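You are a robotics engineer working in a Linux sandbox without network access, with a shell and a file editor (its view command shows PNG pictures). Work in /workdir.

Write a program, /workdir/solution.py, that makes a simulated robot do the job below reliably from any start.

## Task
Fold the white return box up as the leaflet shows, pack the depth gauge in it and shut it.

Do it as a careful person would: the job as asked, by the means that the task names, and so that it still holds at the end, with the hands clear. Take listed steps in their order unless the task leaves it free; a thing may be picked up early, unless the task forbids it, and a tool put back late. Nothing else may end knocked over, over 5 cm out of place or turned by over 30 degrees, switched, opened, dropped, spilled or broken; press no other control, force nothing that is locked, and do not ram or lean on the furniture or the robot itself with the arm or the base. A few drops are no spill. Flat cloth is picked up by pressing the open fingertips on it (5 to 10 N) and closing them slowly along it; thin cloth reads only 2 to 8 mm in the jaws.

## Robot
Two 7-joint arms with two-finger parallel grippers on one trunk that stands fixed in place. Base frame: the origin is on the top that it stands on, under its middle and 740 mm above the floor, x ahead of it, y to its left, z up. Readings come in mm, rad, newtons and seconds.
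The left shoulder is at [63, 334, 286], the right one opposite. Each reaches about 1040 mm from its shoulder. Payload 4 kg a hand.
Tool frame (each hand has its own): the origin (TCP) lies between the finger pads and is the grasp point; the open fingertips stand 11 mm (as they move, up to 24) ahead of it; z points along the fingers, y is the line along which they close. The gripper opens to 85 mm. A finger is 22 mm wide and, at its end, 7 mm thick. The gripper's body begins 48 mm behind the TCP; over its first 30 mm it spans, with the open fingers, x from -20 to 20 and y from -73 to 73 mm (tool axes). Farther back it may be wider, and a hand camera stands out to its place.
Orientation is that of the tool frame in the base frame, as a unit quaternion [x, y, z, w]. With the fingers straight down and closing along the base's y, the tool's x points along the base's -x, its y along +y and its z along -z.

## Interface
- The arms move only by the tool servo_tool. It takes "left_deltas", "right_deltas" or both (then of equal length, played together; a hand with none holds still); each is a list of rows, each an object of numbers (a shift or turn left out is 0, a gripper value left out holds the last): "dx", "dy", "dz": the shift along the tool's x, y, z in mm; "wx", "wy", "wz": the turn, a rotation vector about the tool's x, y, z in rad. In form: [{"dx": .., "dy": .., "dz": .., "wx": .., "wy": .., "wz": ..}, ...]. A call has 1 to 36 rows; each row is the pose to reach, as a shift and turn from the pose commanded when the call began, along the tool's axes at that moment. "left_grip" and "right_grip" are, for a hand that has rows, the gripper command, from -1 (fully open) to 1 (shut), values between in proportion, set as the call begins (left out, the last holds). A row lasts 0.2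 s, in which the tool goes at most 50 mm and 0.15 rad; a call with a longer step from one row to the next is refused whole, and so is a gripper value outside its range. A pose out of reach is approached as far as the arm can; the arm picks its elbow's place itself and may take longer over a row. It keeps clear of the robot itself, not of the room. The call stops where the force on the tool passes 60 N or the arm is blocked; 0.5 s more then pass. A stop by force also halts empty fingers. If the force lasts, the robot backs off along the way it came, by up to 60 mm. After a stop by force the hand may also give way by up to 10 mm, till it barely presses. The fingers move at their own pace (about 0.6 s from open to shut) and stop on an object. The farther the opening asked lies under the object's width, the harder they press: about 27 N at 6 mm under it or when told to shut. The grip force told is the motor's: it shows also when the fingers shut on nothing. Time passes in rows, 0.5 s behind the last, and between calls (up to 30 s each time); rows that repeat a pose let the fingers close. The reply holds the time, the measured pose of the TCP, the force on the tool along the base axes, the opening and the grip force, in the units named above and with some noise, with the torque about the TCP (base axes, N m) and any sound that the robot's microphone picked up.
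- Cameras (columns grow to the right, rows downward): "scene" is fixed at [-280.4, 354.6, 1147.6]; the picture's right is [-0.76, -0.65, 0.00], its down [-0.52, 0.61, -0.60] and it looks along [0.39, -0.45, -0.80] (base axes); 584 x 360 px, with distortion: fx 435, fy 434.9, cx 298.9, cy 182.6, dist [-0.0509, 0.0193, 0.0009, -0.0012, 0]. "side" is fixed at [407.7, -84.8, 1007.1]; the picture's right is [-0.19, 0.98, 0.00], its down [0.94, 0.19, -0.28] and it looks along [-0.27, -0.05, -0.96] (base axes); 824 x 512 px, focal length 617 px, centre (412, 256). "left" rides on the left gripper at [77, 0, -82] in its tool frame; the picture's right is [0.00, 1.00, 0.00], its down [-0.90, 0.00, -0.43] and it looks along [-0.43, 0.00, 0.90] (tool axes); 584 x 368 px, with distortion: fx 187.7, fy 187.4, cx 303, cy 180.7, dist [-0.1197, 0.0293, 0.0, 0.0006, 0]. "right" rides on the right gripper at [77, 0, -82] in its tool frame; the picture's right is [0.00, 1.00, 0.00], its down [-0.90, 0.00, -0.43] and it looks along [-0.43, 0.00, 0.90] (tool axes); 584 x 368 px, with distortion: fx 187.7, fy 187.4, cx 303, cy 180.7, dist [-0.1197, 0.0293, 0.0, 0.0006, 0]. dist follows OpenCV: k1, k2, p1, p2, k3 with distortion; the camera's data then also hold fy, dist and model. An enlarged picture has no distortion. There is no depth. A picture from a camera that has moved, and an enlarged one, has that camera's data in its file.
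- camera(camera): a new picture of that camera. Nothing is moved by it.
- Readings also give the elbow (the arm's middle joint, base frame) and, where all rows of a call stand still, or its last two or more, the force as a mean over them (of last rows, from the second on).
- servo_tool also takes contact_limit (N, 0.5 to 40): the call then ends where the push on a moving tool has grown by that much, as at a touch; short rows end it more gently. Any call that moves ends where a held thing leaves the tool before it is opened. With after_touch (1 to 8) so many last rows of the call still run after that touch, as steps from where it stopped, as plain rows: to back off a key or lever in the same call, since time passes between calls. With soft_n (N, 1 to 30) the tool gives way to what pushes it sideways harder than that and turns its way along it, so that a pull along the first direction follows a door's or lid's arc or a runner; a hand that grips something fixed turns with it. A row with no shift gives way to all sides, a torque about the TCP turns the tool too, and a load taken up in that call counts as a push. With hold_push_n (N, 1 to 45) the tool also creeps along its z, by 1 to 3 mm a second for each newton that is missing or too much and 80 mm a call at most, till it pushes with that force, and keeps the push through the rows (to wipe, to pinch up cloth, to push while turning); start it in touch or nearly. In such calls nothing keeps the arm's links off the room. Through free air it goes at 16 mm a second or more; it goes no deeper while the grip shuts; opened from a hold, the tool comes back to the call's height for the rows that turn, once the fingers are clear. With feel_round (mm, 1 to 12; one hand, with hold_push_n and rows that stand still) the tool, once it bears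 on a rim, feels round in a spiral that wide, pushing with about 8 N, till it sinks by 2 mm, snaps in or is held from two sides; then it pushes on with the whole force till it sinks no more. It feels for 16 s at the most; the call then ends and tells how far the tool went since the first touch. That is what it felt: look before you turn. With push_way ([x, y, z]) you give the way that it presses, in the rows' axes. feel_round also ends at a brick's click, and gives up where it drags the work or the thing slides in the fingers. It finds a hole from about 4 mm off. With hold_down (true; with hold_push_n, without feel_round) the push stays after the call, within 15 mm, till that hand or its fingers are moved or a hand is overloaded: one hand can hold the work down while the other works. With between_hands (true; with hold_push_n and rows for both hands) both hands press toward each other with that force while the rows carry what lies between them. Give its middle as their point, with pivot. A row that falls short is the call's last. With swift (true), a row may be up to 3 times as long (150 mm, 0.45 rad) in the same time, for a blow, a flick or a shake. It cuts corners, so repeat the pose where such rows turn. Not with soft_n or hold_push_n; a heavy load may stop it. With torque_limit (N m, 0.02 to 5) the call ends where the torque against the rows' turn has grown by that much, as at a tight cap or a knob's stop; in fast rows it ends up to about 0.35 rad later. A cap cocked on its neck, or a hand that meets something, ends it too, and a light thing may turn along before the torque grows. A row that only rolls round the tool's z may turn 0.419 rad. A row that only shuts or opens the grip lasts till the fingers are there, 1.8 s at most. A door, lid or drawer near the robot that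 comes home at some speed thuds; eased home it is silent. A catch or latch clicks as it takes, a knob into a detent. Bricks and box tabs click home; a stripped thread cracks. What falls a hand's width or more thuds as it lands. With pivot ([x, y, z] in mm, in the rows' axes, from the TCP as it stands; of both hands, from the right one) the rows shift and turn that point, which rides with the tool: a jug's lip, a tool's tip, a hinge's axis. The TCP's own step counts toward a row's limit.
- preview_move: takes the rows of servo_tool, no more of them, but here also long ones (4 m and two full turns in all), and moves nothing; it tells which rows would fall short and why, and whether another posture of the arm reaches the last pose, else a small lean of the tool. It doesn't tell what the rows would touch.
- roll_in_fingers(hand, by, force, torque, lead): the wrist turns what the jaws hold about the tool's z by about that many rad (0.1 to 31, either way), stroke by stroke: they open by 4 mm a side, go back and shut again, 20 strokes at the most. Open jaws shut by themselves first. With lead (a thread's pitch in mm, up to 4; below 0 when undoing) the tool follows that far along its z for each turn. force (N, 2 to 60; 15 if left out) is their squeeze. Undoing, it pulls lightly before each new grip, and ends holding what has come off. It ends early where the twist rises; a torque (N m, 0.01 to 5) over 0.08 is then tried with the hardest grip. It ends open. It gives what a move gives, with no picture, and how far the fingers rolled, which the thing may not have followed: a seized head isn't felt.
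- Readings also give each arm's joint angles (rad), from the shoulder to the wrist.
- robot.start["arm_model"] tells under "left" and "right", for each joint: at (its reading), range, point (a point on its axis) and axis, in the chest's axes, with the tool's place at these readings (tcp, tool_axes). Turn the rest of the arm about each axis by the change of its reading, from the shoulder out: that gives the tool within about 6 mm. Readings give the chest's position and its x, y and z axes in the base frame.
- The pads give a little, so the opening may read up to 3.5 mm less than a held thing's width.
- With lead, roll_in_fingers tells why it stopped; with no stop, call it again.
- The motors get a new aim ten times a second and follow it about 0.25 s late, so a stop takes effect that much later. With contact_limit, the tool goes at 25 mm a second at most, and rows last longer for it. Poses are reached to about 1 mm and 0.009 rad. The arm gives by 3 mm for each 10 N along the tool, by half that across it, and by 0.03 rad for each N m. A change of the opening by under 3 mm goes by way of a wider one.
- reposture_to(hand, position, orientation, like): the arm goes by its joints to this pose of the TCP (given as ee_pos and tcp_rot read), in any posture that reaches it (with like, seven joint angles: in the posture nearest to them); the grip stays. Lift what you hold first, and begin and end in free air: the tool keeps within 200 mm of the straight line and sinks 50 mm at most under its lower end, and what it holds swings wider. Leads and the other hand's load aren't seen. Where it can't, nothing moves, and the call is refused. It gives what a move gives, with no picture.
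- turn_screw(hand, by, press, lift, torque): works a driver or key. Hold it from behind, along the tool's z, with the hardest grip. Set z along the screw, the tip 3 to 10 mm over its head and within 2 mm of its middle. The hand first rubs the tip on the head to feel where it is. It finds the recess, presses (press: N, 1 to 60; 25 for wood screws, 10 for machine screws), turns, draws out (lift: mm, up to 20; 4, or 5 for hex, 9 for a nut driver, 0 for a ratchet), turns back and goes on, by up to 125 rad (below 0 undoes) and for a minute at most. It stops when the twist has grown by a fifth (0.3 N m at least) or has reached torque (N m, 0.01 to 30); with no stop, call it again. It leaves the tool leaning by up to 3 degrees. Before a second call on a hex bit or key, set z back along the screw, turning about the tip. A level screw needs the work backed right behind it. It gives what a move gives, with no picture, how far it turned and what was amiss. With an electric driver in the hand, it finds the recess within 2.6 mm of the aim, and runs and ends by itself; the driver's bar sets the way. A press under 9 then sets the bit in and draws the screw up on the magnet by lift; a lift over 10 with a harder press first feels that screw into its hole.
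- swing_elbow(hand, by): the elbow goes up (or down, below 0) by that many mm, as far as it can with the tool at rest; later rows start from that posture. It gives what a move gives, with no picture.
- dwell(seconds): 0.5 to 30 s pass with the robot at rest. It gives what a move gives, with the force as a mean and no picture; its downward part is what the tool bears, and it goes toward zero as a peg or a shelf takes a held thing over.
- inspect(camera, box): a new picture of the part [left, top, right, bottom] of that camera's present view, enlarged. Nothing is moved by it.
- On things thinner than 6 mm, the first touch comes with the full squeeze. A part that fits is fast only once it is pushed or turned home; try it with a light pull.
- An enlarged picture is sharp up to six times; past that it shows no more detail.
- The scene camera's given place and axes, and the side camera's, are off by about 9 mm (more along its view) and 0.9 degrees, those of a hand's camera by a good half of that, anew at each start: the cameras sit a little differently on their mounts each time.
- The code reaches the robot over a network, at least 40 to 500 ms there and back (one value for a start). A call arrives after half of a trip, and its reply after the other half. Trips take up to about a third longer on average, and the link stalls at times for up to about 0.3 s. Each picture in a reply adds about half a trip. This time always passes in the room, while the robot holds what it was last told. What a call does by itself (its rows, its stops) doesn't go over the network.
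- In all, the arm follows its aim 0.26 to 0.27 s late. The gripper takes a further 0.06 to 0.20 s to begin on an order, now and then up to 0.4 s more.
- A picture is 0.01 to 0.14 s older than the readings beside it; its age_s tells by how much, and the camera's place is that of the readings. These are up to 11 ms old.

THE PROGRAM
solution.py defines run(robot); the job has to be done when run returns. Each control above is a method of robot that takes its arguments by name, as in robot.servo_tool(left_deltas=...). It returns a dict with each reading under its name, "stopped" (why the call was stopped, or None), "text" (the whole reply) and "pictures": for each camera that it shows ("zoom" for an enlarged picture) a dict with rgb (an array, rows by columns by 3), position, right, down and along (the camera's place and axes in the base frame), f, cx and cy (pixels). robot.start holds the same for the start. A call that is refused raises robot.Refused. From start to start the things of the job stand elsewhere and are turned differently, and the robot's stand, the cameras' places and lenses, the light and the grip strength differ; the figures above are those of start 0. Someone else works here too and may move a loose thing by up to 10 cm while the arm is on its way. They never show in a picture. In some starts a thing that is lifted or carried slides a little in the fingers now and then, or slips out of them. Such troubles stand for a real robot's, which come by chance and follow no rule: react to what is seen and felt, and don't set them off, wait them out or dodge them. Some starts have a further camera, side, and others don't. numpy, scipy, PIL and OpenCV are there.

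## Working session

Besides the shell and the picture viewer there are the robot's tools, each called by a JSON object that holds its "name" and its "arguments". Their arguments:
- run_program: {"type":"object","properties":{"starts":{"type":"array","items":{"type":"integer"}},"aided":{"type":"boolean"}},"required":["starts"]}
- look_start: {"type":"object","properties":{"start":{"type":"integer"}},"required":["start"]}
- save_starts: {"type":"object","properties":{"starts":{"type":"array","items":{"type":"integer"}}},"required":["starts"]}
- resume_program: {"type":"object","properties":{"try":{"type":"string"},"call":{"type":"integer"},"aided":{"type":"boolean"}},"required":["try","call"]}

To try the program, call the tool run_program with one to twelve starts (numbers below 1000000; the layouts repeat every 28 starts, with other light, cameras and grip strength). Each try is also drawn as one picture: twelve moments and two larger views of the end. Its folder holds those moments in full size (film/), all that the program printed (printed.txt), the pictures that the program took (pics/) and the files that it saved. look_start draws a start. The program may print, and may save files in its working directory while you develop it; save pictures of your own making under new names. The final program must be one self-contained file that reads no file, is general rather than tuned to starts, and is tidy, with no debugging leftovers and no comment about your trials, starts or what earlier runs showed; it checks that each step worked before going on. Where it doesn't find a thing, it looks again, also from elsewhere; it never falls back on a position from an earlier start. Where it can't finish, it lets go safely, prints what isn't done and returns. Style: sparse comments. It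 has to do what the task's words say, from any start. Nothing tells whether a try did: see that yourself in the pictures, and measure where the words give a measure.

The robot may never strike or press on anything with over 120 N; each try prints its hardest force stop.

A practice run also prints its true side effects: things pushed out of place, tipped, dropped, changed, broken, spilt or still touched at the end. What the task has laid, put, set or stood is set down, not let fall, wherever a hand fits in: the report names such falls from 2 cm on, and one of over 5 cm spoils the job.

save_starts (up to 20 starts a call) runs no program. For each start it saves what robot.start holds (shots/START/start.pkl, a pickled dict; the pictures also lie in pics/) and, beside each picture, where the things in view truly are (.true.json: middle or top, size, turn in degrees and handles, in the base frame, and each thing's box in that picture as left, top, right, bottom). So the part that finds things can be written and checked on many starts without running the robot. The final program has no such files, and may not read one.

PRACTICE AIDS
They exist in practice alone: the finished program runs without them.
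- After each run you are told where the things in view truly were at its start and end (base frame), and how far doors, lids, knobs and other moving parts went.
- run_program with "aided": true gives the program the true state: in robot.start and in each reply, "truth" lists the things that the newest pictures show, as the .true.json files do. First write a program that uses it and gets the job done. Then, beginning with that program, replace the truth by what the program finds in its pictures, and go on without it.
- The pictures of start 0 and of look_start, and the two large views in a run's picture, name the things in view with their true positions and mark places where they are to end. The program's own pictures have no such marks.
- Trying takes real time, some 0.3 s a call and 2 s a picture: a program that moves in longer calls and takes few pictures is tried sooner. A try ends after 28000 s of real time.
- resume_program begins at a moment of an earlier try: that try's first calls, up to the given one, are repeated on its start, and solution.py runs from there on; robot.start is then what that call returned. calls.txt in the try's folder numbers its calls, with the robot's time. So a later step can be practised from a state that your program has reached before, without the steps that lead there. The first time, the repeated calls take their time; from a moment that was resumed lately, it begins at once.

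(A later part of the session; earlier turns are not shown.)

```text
truly, at the end (base frame, mm): white return box middle [394.0, 144.0, 2.0], turned -158.0 degrees; depth gauge middle [391.0, 141.0, 13.0], turned -158.0 degrees; white return box inside top [395.0, 142.0, 3.0], turned -158.0 degrees; white return box lid middle [396.0, 140.0, 40.0], turned to 90.4 degrees (shut 90.0, open 0.0); white return box wall top middle [372.0, 198.0, 41.0], turned to 84.8 degrees (shut 90.0, open 0.0); white return box lid flap middle [375.0, 192.0, 23.0], turned to 90.0 degrees (shut 90.0, open 0.0); white return box back wall middle [417.0, 87.0, 21.0], turned to 90.6 degrees (shut 90.0, open 0.0); white return box inner wall middle [373.0, 195.0, 22.0], turned to 94.1 degrees (shut 90.0, open 0.0); white return box left lid wing middle [467.0, 171.0, 25.0], turned to 86.9 degrees (shut 90.0, open 0.0); white return box front wall middle [371.0, 201.0, 21.0], turned to 89.2 degrees (shut 90.0, open 0.0); white return box right lid wing middle [323.0, 112.0, 25.0], turned to 86.9 degrees (shut 90.0, open 0.0); white return box left back ear middle [471.0, 113.0, 21.0], turned to 90.0 degrees (shut 90.0, open 0.0); white return box right back ear middle [361.0, 67.0, 21.0], turned to 90.0 degrees (shut 90.0, open 0.0); white return box left side middle [470.0, 175.0, 21.0], turned to 89.0 degrees (shut 90.0, open 0.0); white return box right side middle [318.0, 113.0, 21.0], turned to 89.0 degrees (shut 90.0, open 0.0); white return box left front ear middle [425.0, 220.0, 21.0], turned to 89.5 degrees (shut 90.0, open 0.0)
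truly, parts that move: white return box lid flap turns from 90 (shut) to 0 (open) degrees: 0 at the start, -0.1 to 127.2 on the way, 90 at the end; white return box left lid wing turns from 90 (shut) to 0 (open) degrees: 0 at the start, 0 to 110.6 on the way, 86.9 at the end; white return box lid turns from 90 (shut) to 0 (open) degrees: -0 at the start, -0.3 to 90.4 on the way, 90.4 at the end; white return box right front ear turns from 90 (shut) to 0 (open) degrees: -0 at the start, -51.3 to 152.5 on the way, 89.5 at the end; white return box left back ear turns from 90 (shut) to 0 (open) degrees: 0 at the start, -30.3 to 147.4 on the way, 90 at the end; white return box right side turns from 90 (shut) to 0 (open) degrees: 0 at the start, 0 to 153.2 on the way, 89 at the end; white return box right lid wing turns from 90 (shut) to 0 (open) degrees: 0 at the start, 0 to 112 on the way, 86.9 at the end; white return box back wall turns from 90 (shut) to 0 (open) degrees: -0 at the start, -0.2 to 90.7 on the way, 90.6 at the end
The box is folded, packed and shut.

start 133: the program ran to its end; ended at 995 s after 471 calls; force stops 0; side effects: none; picture: runs/080_start133/film.png
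truly, at the start (base frame, mm): white return box middle [211.0, -120.0, 2.0], turned 62.0 degrees; depth gauge middle [298.0, 75.0, 10.0], turned 51.0 degrees; white return box inside top [210.0, -119.0, 3.0], turned 62.0 degrees; white return box left front ear middle [236.0, -248.0, 2.0], turned to -0.0 degrees (shut 90.0, open 0.0); white return box inner wall middle [323.0, -180.0, 2.0], turned to 0.0 degrees (shut 90.0, open 0.0); white return box wall top middle [303.0, -169.0, 2.0], turned to -0.0 degrees (shut 90.0, open 0.0); white return box right front ear middle [332.0, -70.0, 2.0], turned to -0.0 degrees (shut 90.0, open 0.0); white return box front wall middle [283.0, -159.0, 2.0], turned to -0.0 degrees (shut 90.0, open 0.0); white return box right side middle [259.0, -31.0, 2.0], turned to 0.0 degrees (shut 90.0, open 0.0); white return box left side middle [163.0, -209.0, 2.0], turned to 0.0 degrees (shut 90.0, open 0.0)
truly, at the end (base frame, mm): white return box middle [297.0, 35.0, 2.0], turned -12.0 degrees; depth gauge middle [292.0, 30.0, 13.0], turned 168.0 degrees; white return box inside top [297.0, 36.0, 3.0], turned -12.0 degrees; white return box lid middle [298.0, 39.0, 38.0], turned to 91.6 degrees (shut 90.0, open 0.0); white return box wall top middle [285.0, -23.0, 41.0], turned to 84.1 degrees (shut 90.0, open 0.0); white return box back wall middle [310.0, 95.0, 21.0], turned to 90.6 degrees (shut 90.0, open 0.0); white return box inner wall middle [286.0, -19.0, 22.0], turned to 94.8 degrees (shut 90.0, open 0.0); white return box lid flap middle [287.0, -16.0, 21.0], turned to 88.8 degrees (shut 90.0, open 0.0); white return box front wall middle [285.0, -26.0, 21.0], turned to 89.2 degrees (shut 90.0, open 0.0); white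 return box right lid wing middle [374.0, 21.0, 24.0], turned to 87.0 degrees (shut 90.0, open 0.0); white return box left lid wing middle [221.0, 53.0, 24.0], turned to 87.0 degrees (shut 90.0, open 0.0); white return box right back ear middle [367.0, 80.0, 21.0], turned to 90.0 degrees (shut 90.0, open 0.0); white return box right side middle [377.0, 18.0, 21.0], turned to 89.2 degrees (shut 90.0, open 0.0); white return box left back ear middle [251.0, 104.0, 21.0], turned to 90.0 degrees (shut 90.0, open 0.0); white return box left side middle [217.0, 51.0, 21.0], turned to 89.2 degrees (shut 90.0, open 0.0); white return box right front ear middle [342.0, -34.0, 21.0], turned to 89.5 degrees (shut 90.0, open 0.0)
truly, parts that move: white return box left front ear turns from 90 (shut) to 0 (open) degrees: -0 at the start, -55 to 149.2 on the way, 89.5 at the end; white return box inner wall turns from 90 (shut) to 0 (open) degrees: 0 at the start, -0.6 to 109.3 on the way, 94.8 at the end; white return box wall top turns from 90 (shut) to 0 (open) degrees: -0 at the start, -0.1 to 140.3 on the way, 84.1 at the end; white return box right front ear turns from 90 (shut) to 0 (open) degrees: -0 at the start, -53.5 to 149 on the way, 89.5 at the end; white return box front wall turns from 90 (shut) to 0 (open) degrees: -0 at the start, -0.1 to 90.7 on the way, 89.2 at the end; white return box right side turns from 90 (shut) to 0 (open) degrees: 0 at the start, 0 to 153.9 on the way, 89.2 at the end; white return box left side turns from 90 (shut) to 0 (open) degrees: 0 at the start, 0 to 154.3 on the way, 89.2 at the end; white return box left back ear turns from 90 (shut) to 0 (open) degrees: 0 at the start, -54.9 to 146.4 on the way, 90 at the end
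The box is folded, packed and shut.

start 134: the program ran to its end; ended at 1444 s after 675 calls; force stops 0; side effects: none; picture: runs/080_start134/film.png
truly, at the start (base frame, mm): white return box middle [93.0, -181.0, 2.0], turned 158.0 degrees; depth gauge middle [150.0, 147.0, 10.0], turned -38.0 degrees; white return box inside top [93.0, -183.0, 3.0], turned 158.0 degrees; white return box left front ear middle [218.0, -142.0, 2.0], turned to -0.0 degrees (shut 90.0, open 0.0); white return box inner wall middle [140.0, -64.0, 2.0], turned to 0.0 degrees (shut 90.0, open 0.0); white return box wall top middle [132.0, -85.0, 2.0], turned to -0.0 degrees (shut 90.0, open 0.0); white return box front wall middle [124.0, -106.0, 2.0], turned to -0.0 degrees (shut 90.0, open 0.0); white return box left side middle [187.0, -219.0, 2.0], turned to 0.0 degrees (shut 90.0, open 0.0); white return box right front ear middle [30.0, -67.0, 2.0], turned to -0.0 degrees (shut 90.0, open 0.0); white return box left back ear middle [157.0, -294.0, 2.0], turned to 0.0 degrees (shut 90.0, open 0.0)
truly, at the end (base frame, mm): white return box middle [177.0, -87.0, 2.0], turned 9.0 degrees; depth gauge middle [177.0, -88.0, 13.0], turned -171.0 degrees; white return box inside top [177.0, -85.0, 3.0], turned 9.0 degrees; white return box lid middle [176.0, -82.0, 37.0], turned to 92.7 degrees (shut 90.0, open 0.0); white return box wall top middle [186.0, -144.0, 41.0], turned to 84.5 degrees (shut 90.0, open 0.0); white return box back wall middle [167.0, -26.0, 21.0], turned to 90.6 degrees (shut 90.0, open 0.0); white return box inner wall middle [186.0, -141.0, 22.0], turned to 94.4 degrees (shut 90.0, open 0.0); white return box lid flap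 middle [185.0, -137.0, 19.0], turned to 87.6 degrees (shut 90.0, open 0.0); white return box front wall middle [187.0, -148.0, 21.0], turned to 89.2 degrees (shut 90.0, open 0.0); white return box right lid wing middle [253.0, -71.0, 23.0], turned to 87.1 degrees (shut 90.0, open 0.0); white return box left lid wing middle [100.0, -96.0, 23.0], turned to 87.2 degrees (shut 90.0, open 0.0); white return box right back ear middle [226.0, -20.0, 21.0], turned to 90.0 degrees (shut 90.0, open 0.0); white return box left back ear middle [109.0, -39.0, 21.0], turned to 90.0 degrees (shut 90.0, open 0.0); white return box right side middle [257.0, -74.0, 21.0], turned to 89.7 degrees (shut 90.0, open 0.0); white return box left side middle [96.0, -100.0, 21.0], turned to 89.8 degrees (shut 90.0, open 0.0); white return box right front ear middle [243.0, -135.0, 21.0], turned to 89.5 degrees (shut 90.0, open 0.0)
truly, parts that move: white return box left front ear turns from 90 (shut) to 0 (open) degrees: -0 at the start, -71.3 to 149.8 on the way, 89.5 at the end; white return box inner wall turns from 90 (shut) to 0 (open) degrees: 0 at the start, 0 to 110.8 on the way, 94.4 at the end; white return box wall top turns from 90 (shut) to 0 (open) degrees: -0 at the start, -0 to 138.5 on the way, 84.5 at the end; white return box front wall turns from 90 (shut) to 0 (open) degrees: -0 at the start, -0.1 to 90.7 on the way, 89.2 at the end; white return box left side turns from 90 (shut) to 0 (open) degrees: 0 at the start, 0 to 158.7 on the way, 89.8 at the end; white return box right front ear turns from 90 (shut) to 0 (open) degrees: -0 at the start, -72.7 to 147.8 on the way, 89.5 at the end; white return box left back ear turns from 90 (shut) to 0 (open) degrees: 0 at the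 start, -71.3 to 153.8 on the way, 90 at the end; white return box left lid wing turns from 90 (shut) to 0 (open) degrees: 0 at the start, 0 to 116.8 on the way, 87.2 at the end
The box is folded, packed and shut.

start 135: the program ran to its end; ended at 93 s after 38 calls; force stops 0; side effects: return box on the floor; picture: runs/080_start135/film.png
truly, at the start (base frame, mm): white return box middle [172.0, -115.0, 2.0], turned 113.0 degrees; depth gauge middle [68.0, 121.0, 10.0], turned 154.0 degrees; white return box inside top [171.0, -116.0, 3.0], turned 113.0 degrees; white return box inner wall middle [289.0, -66.0, 2.0], turned to 0.0 degrees (shut 90.0, open 0.0); white return box wall top middle [268.0, -75.0, 2.0], turned to -0.0 degrees (shut 90.0, open 0.0); white return box front wall middle [247.0, -84.0, 2.0], turned to -0.0 degrees (shut 90.0, open 0.0); white return box right front ear middle [209.0, 10.0, 2.0], turned to -0.0 degrees (shut 90.0, open 0.0)
truly, at the end (base frame, mm): white return box middle [572.0, -124.0, -738.0], turned 13.0 degrees; depth gauge middle [68.0, 121.0, 10.0], turned 154.0 degrees; white return box inside top [573.0, -125.0, -740.0], turned 13.0 degrees; leaflet middle [-209.0, -64.0, 133.0], turned 93.0 degrees
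truly, parts that move: white return box inner wall turns from 90 (shut) to 0 (open) degrees: 0 at the start, 0 to 0 on the way, -0 at the end; white return box wall top turns from 90 (shut) to 0 (open) degrees: -0 at the start, -0 to -0 on the way, -0 at the end; white return box front wall turns from 90 (shut) to 0 (open) degrees: -0 at the start, -0 to -0 on the way, 0 at the end; white return box right front ear turns from 90 (shut) to 0 (open) degrees: -0 at the start, -0 to -0 on the way, -0 at the end; white return box left front ear turns from 90 (shut) to 0 (open) degrees: -0 at the start, -0 to -0 on the way, -0 at the end; white return box left side turns from 90 (shut) to 0 (open) degrees: 0 at the start, 0 to 0 on the way, 0 at the end; white return box left back ear turns from 90 (shut) to 0 (open) degrees: 0 at the start, 0 to 0 on the way, 0 at the end; white return box back wall turns from 90 (shut) to 0 (open) degrees: -0 at the start, -0 to -0 on the way, 0 at the end
Stopped: the box was lost from sight. Not done: right side, left side, left ears, right ears, crease of the top, front wall, inner wall, crease of the left wing, crease of the right wing, crease of the flap, lid off the table, back wall, depth gauge, wings, flap and lid.

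start 136: the program ran to its end; ended at 880 s after 428 calls; force stops 0; side effects: none; picture: runs/080_start136/film.png
truly, at the start (base frame, mm): white return box middle [196.0, -158.0, 2.0], turned 33.0 degrees; depth gauge middle [259.0, 37.0, 10.0], turned -77.0 degrees; white return box inside top [195.0, -156.0, 3.0], turned 33.0 degrees; white return box inner wall middle [265.0, -264.0, 2.0], turned to -0.0 degrees (shut 90.0, open 0.0); white return box right front ear middle [325.0, -172.0, 2.0], turned to -0.0 degrees (shut 90.0, open 0.0); white return box right side middle [281.0, -103.0, 2.0], turned to 0.0 degrees (shut 90.0, open 0.0); white return box wall top middle [252.0, -245.0, 2.0], turned to -0.0 degrees (shut 90.0, open 0.0); white return box front wall middle [240.0, -226.0, 2.0], turned to -0.0 degrees (shut 90.0, open 0.0); white return box right back ear middle [236.0, -35.0, 2.0], turned to 0.0 degrees (shut 90.0, open 0.0)
truly, at the end (base frame, mm): white return box middle [316.0, 128.0, 2.0], turned -159.0 degrees; depth gauge middle [314.0, 133.0, 13.0], turned 20.0 degrees; white return box inside top [316.0, 127.0, 3.0], turned -159.0 degrees; white return box lid middle [317.0, 124.0, 39.0], turned to 90.8 degrees (shut 90.0, open 0.0); white return box wall top middle [295.0, 183.0, 41.0], turned to 82.8 degrees (shut 90.0, open 0.0); white return box lid flap middle [298.0, 176.0, 23.0], turned to 89.6 degrees (shut 90.0, open 0.0); white return box back wall middle [337.0, 71.0, 21.0], turned to 90.6 degrees (shut 90.0, open 0.0); white return box inner wall middle [297.0, 179.0, 22.0], turned to 96.1 degrees (shut 90.0, open 0.0); white return box left lid wing middle [390.0, 153.0, 25.0],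 turned to 87.0 degrees (shut 90.0, open 0.0); white return box front wall middle [294.0, 186.0, 21.0], turned to 89.2 degrees (shut 90.0, open 0.0); white return box right lid wing middle [244.0, 99.0, 25.0], turned to 87.0 degrees (shut 90.0, open 0.0); white return box left back ear middle [392.0, 95.0, 21.0], turned to 90.0 degrees (shut 90.0, open 0.0); white return box right back ear middle [281.0, 53.0, 21.0], turned to 90.0 degrees (shut 90.0, open 0.0); white return box left side middle [392.0, 157.0, 21.0], turned to 89.0 degrees (shut 90.0, open 0.0); white return box right side middle [239.0, 99.0, 21.0], turned to 89.0 degrees (shut 90.0, open 0.0); white return box left front ear middle [349.0, 203.0, 21.0], turned to 89.5 degrees (shut 90.0, open 0.0)
truly, parts that move: white return box inner wall turns from 90 (shut) to 0 (open) degrees: -0 at the start, -0 to 110.8 on the way, 96.1 at the end; white return box right front ear turns from 90 (shut) to 0 (open) degrees: -0 at the start, -37.9 to 149.1 on the way, 89.5 at the end; white return box right side turns from 90 (shut) to 0 (open) degrees: 0 at the start, 0 to 149.5 on the way, 89 at the end; white return box wall top turns from 90 (shut) to 0 (open) degrees: -0 at the start, -0 to 140.5 on the way, 82.8 at the end; white return box front wall turns from 90 (shut) to 0 (open) degrees: -0 at the start, -0.1 to 90.7 on the way, 89.2 at the end; white return box right back ear turns from 90 (shut) to 0 (open) degrees: 0 at the start, -37.8 to 150.6 on the way, 90 at the end; white return box left front ear turns from 90 (shut) to 0 (open) degrees: -0 at the start, -51.4 to 149.3 on the way, 89.5 at the end; white return box left side turns from 90 (shut) to 0 (open) degrees: 0 at the start, 0 to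 153.2 on the way, 89 at the end
The box is folded, packed and shut.

start 138: the program ran to its end; ended at 1557 s after 743 calls; force stops 0; side effects: none; picture: runs/080_start138/film.png
truly, at the start (base frame, mm): white return box middle [151.0, -144.0, 2.0], turned 144.0 degrees; depth gauge middle [171.0, 101.0, 10.0], turned 114.0 degrees; white return box inside top [150.0, -145.0, 3.0], turned 144.0 degrees; white return box left front ear middle [281.0, -135.0, 2.0], turned to -0.0 degrees (shut 90.0, open 0.0)
truly, at the end (base frame, mm): white return box middle [177.0, -83.0, 2.0], turned 10.0 degrees; depth gauge middle [174.0, -84.0, 13.0], turned -168.0 degrees; white return box inside top [177.0, -81.0, 3.0], turned 10.0 degrees; white return box lid middle [176.0, -78.0, 38.0], turned to 91.8 degrees (shut 90.0, open 0.0); white return box wall top middle [187.0, -140.0, 41.0], turned to 85.2 degrees (shut 90.0, open 0.0); white return box inner wall middle [186.0, -137.0, 22.0], turned to 93.7 degrees (shut 90.0, open 0.0); white return box lid flap middle [186.0, -133.0, 21.0], turned to 88.5 degrees (shut 90.0, open 0.0); white return box back wall middle [167.0, -22.0, 21.0], turned to 90.6 degrees (shut 90.0, open 0.0); white return box front wall middle [188.0, -144.0, 21.0], turned to 89.2 degrees (shut 90.0, open 0.0); white return box right lid wing middle [253.0, -67.0, 24.0], turned to 87.0 degrees (shut 90.0, open 0.0); white return box left lid wing middle [100.0, -93.0, 24.0], turned to 87.0 degrees (shut 90.0, open 0.0); white return box right back ear middle [226.0, -15.0, 21.0], turned to 90.0 degrees (shut 90.0, open 0.0); white return box right side middle [258.0, -69.0, 21.0], turned to 89.2 degrees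 (shut 90.0, open 0.0); white return box left back ear middle [109.0, -35.0, 21.0], turned to 90.0 degrees (shut 90.0, open 0.0); white return box right front ear middle [244.0, -131.0, 21.0], turned to 89.5 degrees (shut 90.0, open 0.0); white return box left side middle [97.0, -96.0, 21.0], turned to 89.2 degrees (shut 90.0, open 0.0)
truly, parts that move: white return box left front ear turns from 90 (shut) to 0 (open) degrees: -0 at the start, -72.9 to 149.7 on the way, 89.5 at the end; white return box inner wall turns from 90 (shut) to 0 (open) degrees: 0 at the start, -0.6 to 107.1 on the way, 93.7 at the end; white return box left side turns from 90 (shut) to 0 (open) degrees: 0 at the start, 0 to 159.2 on the way, 89.2 at the end; white return box left back ear turns from 90 (shut) to 0 (open) degrees: 0 at the start, -72.8 to 150.3 on the way, 90 at the end; white return box front wall turns from 90 (shut) to 0 (open) degrees: -0 at the start, -0 to 90.8 on the way, 89.2 at the end; white return box wall top turns from 90 (shut) to 0 (open) degrees: -0 at the start, -0.1 to 137.8 on the way, 85.2 at the end; white return box back wall turns from 90 (shut) to 0 (open) degrees: -0 at the start, -0.2 to 90.7 on the way, 90.6 at the end; white return box left lid wing turns from 90 (shut) to 0 (open) degrees: 0 at the start, 0 to 119.6 on the way, 87 at the end
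depth gauge: the box has been pushed away
The box is folded, packed and shut.

start 139: the program ran to its end; ended at 1099 s after 474 calls; force stops 0; side effects: none; picture: runs/080_start139/film.png
truly, at the start (base frame, mm): white return box middle [241.0, -110.0, 2.0], turned 81.0 degrees; depth gauge middle [244.0, 254.0, 10.0], turned 22.0 degrees; white return box inside top [240.0, -110.0, 3.0], turned 81.0 degrees; white return box inner wall middle [366.0, -131.0, 2.0], turned to -0.0 degrees (shut 90.0, open 0.0); white return box wall top middle [344.0, -127.0, 2.0], turned to -0.0 degrees (shut 90.0, open 0.0); white return box front wall middle [321.0, -123.0, 2.0], turned to -0.0 degrees (shut 90.0, open 0.0); white return box left front ear middle [306.0, -223.0, 2.0], turned to -0.0 degrees (shut 90.0, open 0.0); white return box right front ear middle [339.0, -24.0, 2.0], turned to -0.0 degrees (shut 90.0, open 0.0); white return box left side middle [225.0, -210.0, 2.0], turned to 0.0 degrees (shut 90.0, open 0.0); white return box right side middle [257.0, -10.0, 2.0], turned to 0.0 degrees (shut 90.0, open 0.0); white return box back wall middle [161.0, -97.0, 2.0], turned to -0.0 degrees (shut 90.0, open 0.0); white return box left back ear middle [146.0, -197.0, 2.0], turned to 0.0 degrees (shut 90.0, open 0.0); white return box right back ear middle [178.0, 2.0, 2.0], turned to 0.0 degrees (shut 90.0, open 0.0)
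truly, at the end (base frame, mm): white return box middle [255.0, 37.0, 2.0], turned -21.0 degrees; depth gauge middle [255.0, 39.0, 13.0], turned -21.0 degrees; white return box inside top [256.0, 39.0, 3.0], turned -21.0 degrees; white return box lid middle [257.0, 42.0, 38.0], turned to 91.9 degrees (shut 90.0, open 0.0); white return box wall top middle [234.0, -17.0, 41.0], turned to 84.7 degrees (shut 90.0, open 0.0); white return box back wall middle [277.0, 95.0, 21.0], turned to 90.3 degrees (shut 90.0, open 0.0); white return box inner wall middle [236.0, -14.0, 22.0], turned to 94.3 degrees (shut 90.0, open 0.0); white return box lid flap middle [237.0, -11.0, 21.0], turned to 88.4 degrees (shut 90.0, open 0.0); white return box front wall middle [233.0, -21.0, 21.0], turned to 89.2 degrees (shut 90.0, open 0.0); white return box left lid wing middle [184.0, 68.0, 24.0], turned to 87.1 degrees (shut 90.0, open 0.0); white return box right lid wing middle [329.0, 12.0, 24.0], turned to 87.0 degrees (shut 90.0, open 0.0); white return box left back ear middle [221.0, 113.0, 21.0], turned to 89.7 degrees (shut 90.0, open 0.0); white return box right back ear middle [332.0, 71.0, 21.0], turned to 89.7 degrees (shut 90.0, open 0.0); white return box left side middle [179.0, 66.0, 21.0], turned to 89.5 degrees (shut 90.0, open 0.0); white return box right side middle [332.0, 8.0, 21.0], turned to 89.2 degrees (shut 90.0, open 0.0); white return box right front ear middle [288.0, -38.0, 21.0], turned to 89.5 degrees (shut 90.0, open 0.0)
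truly, parts that move: white return box inner wall turns from 90 (shut) to 0 (open) degrees: -0 at the start, -0 to 109.4 on the way, 94.3 at the end; white return box wall top turns from 90 (shut) to 0 (open) degrees: -0 at the start, -0 to 139.8 on the way, 84.7 at the end; white return box front wall turns from 90 (shut) to 0 (open) degrees: -0 at the start, -0 to 90.7 on the way, 89.2 at the end; white return box left front ear turns from 90 (shut) to 0 (open) degrees: -0 at the start, -70 to 152.4 on the way, 89.5 at the end; white return box right front ear turns from 90 (shut) to 0 (open) degrees: -0 at the start, -72.2 to 148.4 on the way, 89.5 at the end; white return box left side turns from 90 (shut) to 0 (open) degrees: 0 at the start, 0 to 158.3 on the way, 89.5 at the end; white return box right side turns from 90 (shut) to 0 (open) degrees: 0 at the start, -0.1 to 159 on the way, 89.2 at the end; white return box back wall turns from 90 (shut) to 0 (open) degrees: -0 at the start, -0.2 to 90.6 on the way, 90.3 at the end
The box is folded, packed and shut.
```

```bash
cd /workdir; ls runs/080_start135 runs/080_start135/pics runs/080_start135/film; cat runs/080_start135/printed.txt; cat runs/080_start135/calls.txt | cut -c1-220
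```

```text
runs/080_start135:
calls.txt
film
film.png
pics
printed.txt
solution.py

runs/080_start135/film:
00_0s.png
01_11s.png
02_18s.png
03_26s.png
04_37s.png
05_44s.png
06_55s.png
07_65s.png
08_72s.png
09_86s.png
10_92s.png
11_93s.png

runs/080_start135/pics:
000_left.json
000_left.png
000_right.json
000_right.png
000_scene.json
000_scene.png
000_side.json
000_side.png
008_left.json
008_left.png
009_right.json
009_right.png
012_left.json
012_left.png
013_right.json
013_right.png
014_scene.json
014_scene.png
017_left.json
017_left.png
018_right.json
018_right.png
028_left.json
028_left.png
029_right.json
029_right.png
030_left.json
030_left.png
031_right.json
031_right.png
036_left.json
036_left.png
037_right.json
037_right.png
041_left.json
041_left.png
042_right.json
042_right.png
048_left.json
048_left.png
049_right.json
049_right.png
Stopped: the box was lost from sight. Not done: right side, left side, left ears, right ears, crease of the top, front wall, inner wall, crease of the left wing, crease of the right wing, crease of the flap, lid off the table, back wall, depth gauge, wings, flap and lid.
1 0.9 s servo_tool
2 2.1 s servo_tool
3 11.0 s reposture_to
4 18.2 s reposture_to
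5 20.9 s servo_tool
6 21.0 s camera
7 21.2 s camera
8 25.6 s servo_tool
9 25.7 s camera
10 25.9 s camera
11 26.1 s camera
12 37.5 s servo_tool
13 37.6 s camera
14 37.8 s camera
15 39.8 s servo_tool
16 41.7 s servo_tool
17 43.5 s servo_tool
18 44.8 s servo_tool
19 54.9 s servo_tool
20 56.1 s servo_tool
21 58.6 s servo_tool
22 58.8 s camera
23 59.0 s camera
24 59.5 s camera
25 59.7 s camera
26 64.5 s servo_tool
27 71.6 s servo_tool
28 71.7 s camera
29 71.9 s camera
30 76.8 s servo_tool
31 81.1 s servo_tool
32 81.2 s camera
33 81.5 s camera
34 86.4 s servo_tool
35 90.6 s servo_tool
36 92.3 s swing_elbow
37 92.5 s camera
38 92.7 s camera
```

View /workdir/runs/080_start135/film.png

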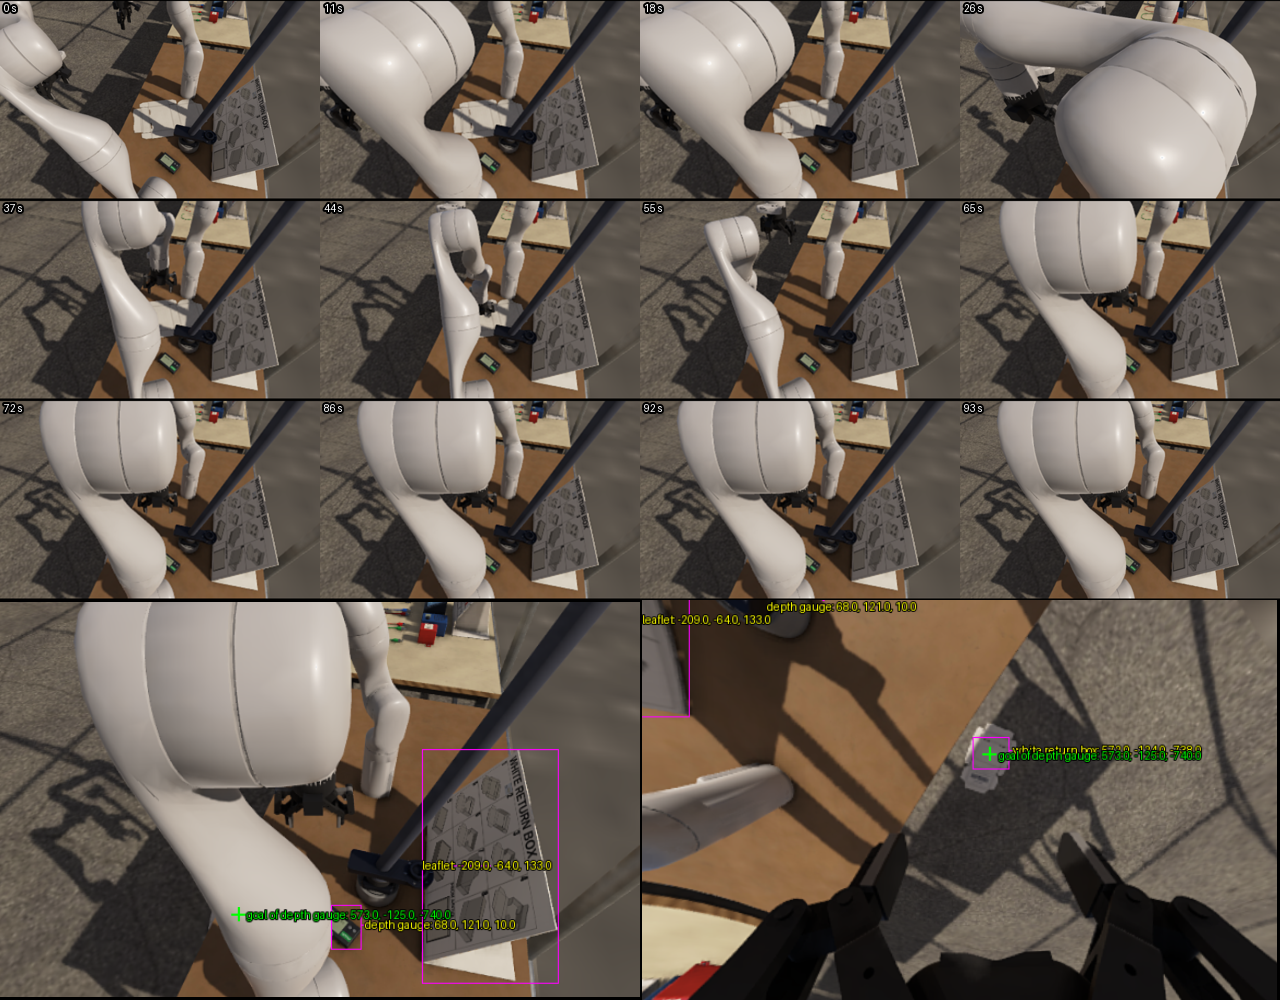

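```bash
cd /workdir; cat src/c_eyes.py
```

```text
# ---------------------------------------------------------------- seeing

Fit = namedtuple('Fit', 'place folds share matches')


class View:
    """One picture of a hand's camera, in colour measures that shadows hardly change."""

    def __init__(self, picture, hand, eyes):
        self.picture, self.hand, self.eyes = picture, hand, eyes
        self.axes = vec(picture['right'], picture['down'], picture['along'])
        rgb = picture['rgb'].astype('f4')
        soft = cv2.GaussianBlur(rgb, (0, 0), 0.8)
        logs = np.log(soft + 3)
        hue = logs[..., 0] - logs[..., 2]
        if hand not in eyes.brown:
            lit = hue[soft.max(2) > 45]
            eyes.brown[hand] = np.median(lit[lit > np.percentile(lit, 96) - 0.12])
        brown = eyes.brown[hand]
        self.hue = hue - brown
        self.light = soft.mean(2)
        self.green = logs[..., 1] - (logs[..., 0] + logs[..., 2]) / 2
        self.pale = (rgb[..., 1] + rgb[..., 2]) / 2 - rgb[..., 0] * (np.exp(-brown) + np.exp(0.06 - brown / 2)) / 2
        self.wood = np.clip((self.hue + 0.3) / 0.1, 0, 1) * (abs(self.green - 0.06) < 0.16)
        self.bare = self.wood * (self.hue > -0.12) * (self.light > 45)
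        self.white = np.clip((-0.28 - self.hue) / 0.1, 0, 1) * np.clip((self.light - 40) / 25, 0, 1)

    def eye(self):
        return vec(*self.picture['position']) + self.eyes.mount[self.hand][:3] @ self.axes

    def project(self, points, mount=None):
        c, m = self.picture, self.eyes.mount[self.hand] if mount is None else mount
        q = ((points - vec(*c['position'])) @ self.axes.T - m[:3]) @ rot(np.radians(m[3:]))
        z = np.maximum(q[..., 2], 1e-3)
        x, y = q[..., 0] / z, q[..., 1] / z
        r2 = np.minimum(x * x + y * y, 6)
        k1, k2, p1, p2, k3 = c.get('dist', [0] * 5)
        k = 1 + k1 * r2 + k2 * r2 ** 2 + k3 * r2 ** 3
        uv = np.stack([c['f'] * (x * k + 2 * p1 * x * y + p2 * (r2 + 2 * x * x)) + c['cx'],
                       c.get('fy', c['f']) * (y * k + 2 * p2 * x * y + p1 * (r2 + 2 * y * y)) + c['cy']], -1)
        return np.where((r2 < 6)[..., None], uv, -1e3)

    def read(self, layer, uv):
        uv = (uv - 0.5).astype('f4')
        return cv2.remap(layer.astype('f4', copy=False), uv[..., 0], uv[..., 1], cv2.INTER_LINEAR)

    def plan(self, layer, grid):
        return self.read(layer, self.project(grid))


def ground(centre, half, cell, z=0.0):
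    x, y = (centre[k] + np.arange(-half[k], half[k] + 1e-6, cell) for k in (0, 1))
    return np.stack(np.broadcast_arrays(x[:, None], y[None, :], z), -1)


def blend(folds, usual, share):
    return {**folds, **{n: min(SQUARE, share * a + (1 - share) * folds.get(n, 0)) for n, a in usual.items()}}


def best_match(layers, patterns, grid, turns):
    """Slide and turn the patterns over the layers; gives (score, x, y, turn) of the best fit."""
    best, mid = (-np.inf,), (len(patterns[0]) - 1) // 2
    layers = [cv2.copyMakeBorder(a.astype('f4'), mid, mid, mid, mid, cv2.BORDER_CONSTANT) for a in layers]
    for turn in turns:
        M = cv2.getRotationMatrix2D((mid, mid), float(turn), 1)
        score = sum(cv2.matchTemplate(a, cv2.warpAffine(p.astype('f4'), M, p.shape), cv2.TM_CCORR)
                    for a, p in zip(layers, patterns))
        at = np.unravel_index(score.argmax(), score.shape)
        best = max(best, (float(score[at]), *grid[at][:2], float(turn)))
    return best


def rim_pattern(mask, width):
    """Weights that sum to one just inside the mask, and to minus one just outside."""
    inside = mask & (ndimage.distance_transform_edt(mask) <= width)
    outside = ~mask & (ndimage.distance_transform_edt(~mask) <= width)
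    return inside / max(inside.sum(), 1) - outside / max(outside.sum(), 1)


class Eyes:
    def __init__(self, arms):
        self.arms, self.card, self.brown = arms, Card(), {}
        self.mount = {h: np.zeros(6) for h in (*HANDS, 'scene')}
        self.certainty = np.diag(np.tile(vec(4, 4, 5, .5, .5, .5), 2) ** -2)

    def look(self, h):
        return View(self.arms.note(self.arms.robot.camera(camera=h))['pictures'][h], h, self)

    def search(self, views, place, folds, half, turns, cell=4):
        """The box's rough place, within half of the given one; gives its score too."""
        frames = self.card.frames(place, folds)
        patch, grid = ground(place, (280, 280), cell), ground(place, (half + 280, half + 280), cell)
        layers = [v.plan(v.white - v.wood, grid) / 2 / len(views) for v in views]
        patterns = [rim_pattern(np.isfinite(self.card.cast(frames, v.eye(), patch)[0]), 14 / cell) for v in views]
        if not any(folds.values()):
            layers, patterns = [np.clip(sum(layers) * len(views), -.5, .5)], patterns[:1]
        score, x, y, turn = best_match(layers, patterns, grid, turns)
        return vec(x, y, wrap(place[2] + turn)), score

    def home_in(self, views, place, folds, half, turns):
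        """Tall parts seem to shift farther than they do, so a long way is gone in steps."""
        for _ in range(4):
            way = offset(self.search(views, place, folds, half, turns)[0], place)
            if norm(way[:2]) < 10:
                return place + way
            place, half, turns = place + way * (.7, .7, 1), 30 + 0.5 * norm(way[:2]), range(-12, 13, 3)
        return place

    def colours(self, views, place, folds):
        """How many pixels within the card's outline show the table, and how many show white."""
        points = self.card.rim_points(self.card.frames(place, folds), slice(None))[0]
        counts = vec(0, 1)
        for v in views:
            uv, mask = v.project(points), np.zeros(v.hue.shape, 'u1')
            for i in range(len(self.card.names)):
                corners = uv[(self.card.owner == i) & (uv[:, 0] > -1e3)]
                if len(corners) > 4:
                    cv2.fillPoly(mask, [corners[::2].astype('i4')], 1)
            mask = cv2.erode(mask, np.ones((3, 3))) > 0
            counts += v.bare[mask].sum(), v.white[mask].sum()
        return counts

    def bare(self, views, place, folds):
        table, white = self.colours(views, place, folds)
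        return table / (table + white)

    def support(self, views, place, folds, hinges=('floor',)):
        """How well the pictures bear out the panels that hang on these hinges."""
        frames = self.card.frames(place, folds)
        among = np.isin(self.card.owner, sum(map(self.card.hanging_on, hinges), []))
        edges = [self.match_rim(v, frames, 3, among)[3:] for v in views]
        return (sum(2 * np.sum(good * (1 - abs(shift) / 5)) - 0.15 * len(good) for shift, good in edges)
                + self.colours(views, place, folds) @ vec(-1, 0.3) / 40)

    def locate(self, views, place, folds, usual, finished, half, turns):
        """The best fit near the place. The hinges in usual most likely have those angles, if their step finished."""
        likely = {name: a if finished else folds.get(name, 0) for name, a in usual.items()}

        def worth(p, f, hinges=('floor',)):
            misses = abs(vec(*(f[name] - a for name, a in likely.items())))
            doubt = np.sum(np.minimum(misses, 20) / 2 + misses / 16) * (1 if finished else .4)
            return self.support(views, p, f, hinges) - doubt

        def measured(p):
            f = max((blend(folds, usual, t) for t in np.arange(0, 1.25, 0.1)), key=lambda f: worth(p, f, usual))
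            for name, a in usual.items():
                angles = np.r_[f[name], a, min(0, a - 10, folds.get(name, 0)) - 5:min(SQUARE, a + 26):5]
                f = max(({**f, name: b} for b in angles), key=lambda f: worth(p, f, [name]))
            return f

        def fitted(p, f):
            bent = [name for name in (*usual, 'back', 'lid') if abs(f.get(name, 0)) > 5]
            fit = self.refine(views, p, f, {name: 5 if name in usual else 2 for name in bent})
            for name in f:
                if abs(fit.folds[name] - f[name]) > 5:
                    either = fit.folds, {**fit.folds, name: f[name]}
                    fit = fit._replace(folds=max(either, key=lambda g: worth(fit.place, g, [name])))
            return worth(fit.place, fit.folds), fit

        fits, best = [], lambda options: max(options, key=lambda option: option[0])[1]
        for share in (0,) if not usual else (1, 0, .25, .55) if finished else (0, 1, .25, .55):
            guess = blend(folds, usual, share)
            found = self.home_in(views, place, guess, half, turns)
            new = [fitted(p, guess) for p in [place, found][:1 + (norm(offset(found, place)) > 5)]]
            if usual:
                new.append(fitted(best(new).place, measured(best(new).place)))
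            fits += new
            if best(fits).share > 0.5:
                break
        return best(fits)

    def match_rim(self, view, frames, span, among=True):
        """For the rim points in view: their indices, pixels, normals, and the shift to the edge seen there."""
        card, eye = self.card, view.eye()
        points, ways = card.rim_points(frames, slice(None))
        across = unit(np.cross(ways, points - eye))
        uv = view.project(points)
        normal = unit(view.project(points + ways * .5) - uv)[:, ::-1] * vec(1, -1)
        rate = np.sum((view.project(points + across * .1) - uv) * normal, 1) * 10
        size = vec(*view.pale.shape[::-1])
        pick = np.flatnonzero(((uv > 8) & (uv < size - 8)).all(1) & (abs(rate) > 0.1) & among)
        fan = lambda pixels: points[pick, None] + (across[pick] / rate[pick, None])[:, None] * pixels[:, None]
        depth, white = card.cast(frames, eye, fan(vec(-.2, .2)))
        pick = pick[(white[:, 0] != white[:, 1]) & (depth.min(1) > 0.985)]
        if not len(pick):
            return pick, uv[pick], normal[pick], np.zeros(0), np.zeros(0, bool)
        fine = card.cast(frames, eye, fan(np.arange(-6.125, 6.2, .25)))[1]
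        model = ndimage.gaussian_filter1d((fine[:, 1:] + fine[:, :-1]) / 2, 3.2, axis=1)[:, 8:-8:2]
        model -= model.mean(1, keepdims=True)
        power = np.maximum(np.sum(model ** 2, 1), 1e-6)[:, None]
        lines = uv[pick, None] + normal[pick, None] * np.arange(-4 - span, 4.1 + span, .5)[:, None]
        pale, hue = (sliding_window_view(view.read(a, lines), 17, 1) for a in (view.pale, view.hue))
        gain = np.einsum('nsk,nk->ns', pale, model) / power
        likeness = gain * np.sqrt(power / (17 * pale.var(2) + 17 * 2 ** 2))
        likeness[(np.einsum('nsk,nk->ns', hue, model) / power > -0.22) | (gain < 10)] = 0
        rows, k = np.arange(len(pick)), np.clip(likeness.argmax(1), 1, likeness.shape[1] - 2)
        a, b, c = (likeness[rows, k + d] for d in (-1, 0, 1))
        shift = (k + np.clip((a - c) / np.minimum(2 * (a - 2 * b + c), -1e-6), -.5, .5)) / 2 - span
        return pick, uv[pick], normal[pick], shift, (b > 0.85) & (b >= a) & (b >= c) & (np.minimum(a, c) > 0)

    def refine(self, views, place, folds, loose=None, learn=False):
        """Fit the box's place, the loose hinges {name: spread} and the cameras' mounts to the edges seen."""
        loose, card, before = loose or {}, self.card, dict(self.mount)
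        x0 = np.r_[self.mount['left'], self.mount['right'], place, [folds.get(n, 0) for n in loose]]
        prior = np.diag(np.r_[np.zeros(12), vec(30, 30, 10, *loose.values()) ** -2])
        prior[:12, :12] = self.certainty
        frames_of = lambda x: card.frames(x[12:15], {**folds, **dict(zip(loose, x[15:]))})
        mount_of = lambda x, v: x[:6] if v.hand == 'left' else x[6:12]
        x = x0.copy()
        for span in (8, 5, 3, 2, 2):
            self.mount = dict(before, left=x[:6], right=x[6:12])
            found = [self.match_rim(v, frames_of(x), span) for v in views]
            trials = [x] + list(x + 0.01 * np.eye(len(x)))
            frames = [frames_of(y) if k == 0 or k > 12 else None for k, y in enumerate(trials)]
            J, r = [], []
            for v, (pick, _, normal, shift, good) in zip(views, found):
                along = np.array([np.sum(v.project(card.rim_points(f or frames[0], pick[good])[0], mount_of(y, v))
                                         * normal[good], 1) for y, f in zip(trials, frames)])
                J.append((along[1:] - along[0]).T / 0.01)
                r.append(shift[good])
            J, r, dx = np.concatenate(J), np.concatenate(r), np.zeros(len(x))
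            for width in span * vec(1, .6, .4, .25):
                w = 1 / (1 + ((r - J @ dx) / width) ** 2) ** 2
                information = J.T * w @ J + prior
                dx = np.linalg.solve(information, J.T * w @ r + prior @ (x0 - x))
            x = x + dx
            x[15:] = np.minimum(x[15:], SQUARE)
        close = np.sum(abs(r - J @ dx) < 1)
        fit = Fit(x[12:15], {**folds, **dict(zip(loose, x[15:]))}, close / max(1, sum(len(f[0]) for f in found)), close)
        self.mount = before
        if learn and fit.share > 0.3:
            self.mount = dict(before, left=x[:6], right=x[6:12])
            self.certainty = np.linalg.inv(np.linalg.inv(information)[:12, :12])
        return fit


def find_gauge(views, centre, half, cell, turns):
    """Match the gauge's top (dark frame, pale display, green button); gives its place and a score."""
    x, y, _ = np.moveaxis(ground((0, 0), (66, 66), cell), -1, 0)
    mean = lambda mask: mask / mask.sum()
    body, button = (abs(x) < 46) & (abs(y) < 26), (abs(x - 31) < 11) & (abs(y + 10) < 7)
    display = (abs(x + 10) < 26) & (abs(y) < 17)
    frame = body & ~display & (x < 18)
    patterns = [(mean(display) - mean(frame)) / 3, 2 * (mean(button) - mean(frame)), -rim_pattern(body, 10 / cell) / 3]
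    grid = ground(centre, (half, half), cell, GAUGE[2])
    found = []
    for v in views:
        layers = np.log(np.clip(v.light, 25, None)), np.clip(v.green, 0.1, 0.4), v.wood
        seen = v.plan(np.ones_like(v.wood), grid) > 0.99
        found.append(best_match([seen * v.plan(a - a.mean(), grid) for a in layers], patterns, grid, turns))
    score, *place = max(found)
    return vec(*place), score


class Table:
    """The table's top as a rectangle, with the things on it that are not part of the job."""
    CELL, HALF, TALL = 10, 1100, 280

    def __init__(self, views, covered, feet):
        grid = ground((0, 0), (self.HALF, self.HALF), self.CELL)
        xy = grid[..., :2]
        free = np.max([v.plan(v.wood, grid) for v in views], 0) > 0.5
        known = norm(xy[..., None, :] - feet).min(-1) < FOOT + 15
        known[self.cells(covered)] = True
        free |= ndimage.binary_dilation(known, iterations=2)
        parts, _ = ndimage.label(ndimage.binary_opening(free, iterations=3))
        top = xy[parts == np.bincount(parts[parts > 0]).argmax()]
        top = top + np.random.default_rng(0).uniform(-.5, .5, top.shape) * self.CELL
        bins = np.arange(-1.5 * self.HALF, 1.5 * self.HALF, self.CELL)
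        counts = lambda turn: np.array([np.histogram(a, bins)[0] for a in (top @ rot_z(turn)[:2, :2]).T])
        turn = max(np.arange(0, 90, 0.5), key=lambda t: np.sum((counts(t)[:, 2:] - counts(t)[:, :-2]) ** 2.0))
        low, high = np.array([bins[np.flatnonzero(c > 0.2 * c.max())[[0, -1]] + (0, 1)] for c in counts(turn)]).T
        axes = rot_z(turn)[:2, :2].T
        self.normals, self.limits = np.r_[-axes, axes], np.r_[-low, high]
        inside = self.limits - xy @ self.normals.T
        things = ndimage.binary_opening((inside.min(-1) > 0) & ~free, np.ones((5, 5)))
        distance, nearest = ndimage.distance_transform_edt(~things, return_indices=True)
        self.distance = (distance - 0.5) * self.CELL
        # A wall may stand close behind the side that the things are on.
        long_sides = np.tile(high - low == min(high - low), 2)
        crowd = np.sum(inside[things & (norm(xy - vec(200, 0)) < 700)] < 250, 0)
        rear = np.argmax(crowd * long_sides)
        self.overhang = np.where(np.arange(4) == rear, 50, np.where(long_sides, 600, 100))
        # The leaflet leans back from its front edge.
        parts, count = ndimage.label(things)
        fronts = np.r_[0, ndimage.maximum(inside[..., rear], parts, np.arange(count) + 1)]
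        self.depth = fronts[parts[tuple(nearest)]] - inside[..., rear] + 15

    def cells(self, points):
        index = np.round((points[..., :2] + self.HALF) / self.CELL).astype(int).clip(0, 2 * self.HALF // self.CELL)
        return index[..., 0], index[..., 1]

    def inside(self, points):
        return (self.limits - points[..., :2] @ self.normals.T).min(-1)

    def clearance(self, points):
        cells, z = self.cells(points), points[..., 2]
        beside = np.maximum(self.distance[cells], np.maximum(z - self.TALL, 0.42 * z - 0.91 * self.depth[cells]))
        return np.minimum(beside, (self.limits + self.overhang - points[..., :2] @ self.normals.T).min(-1))
```

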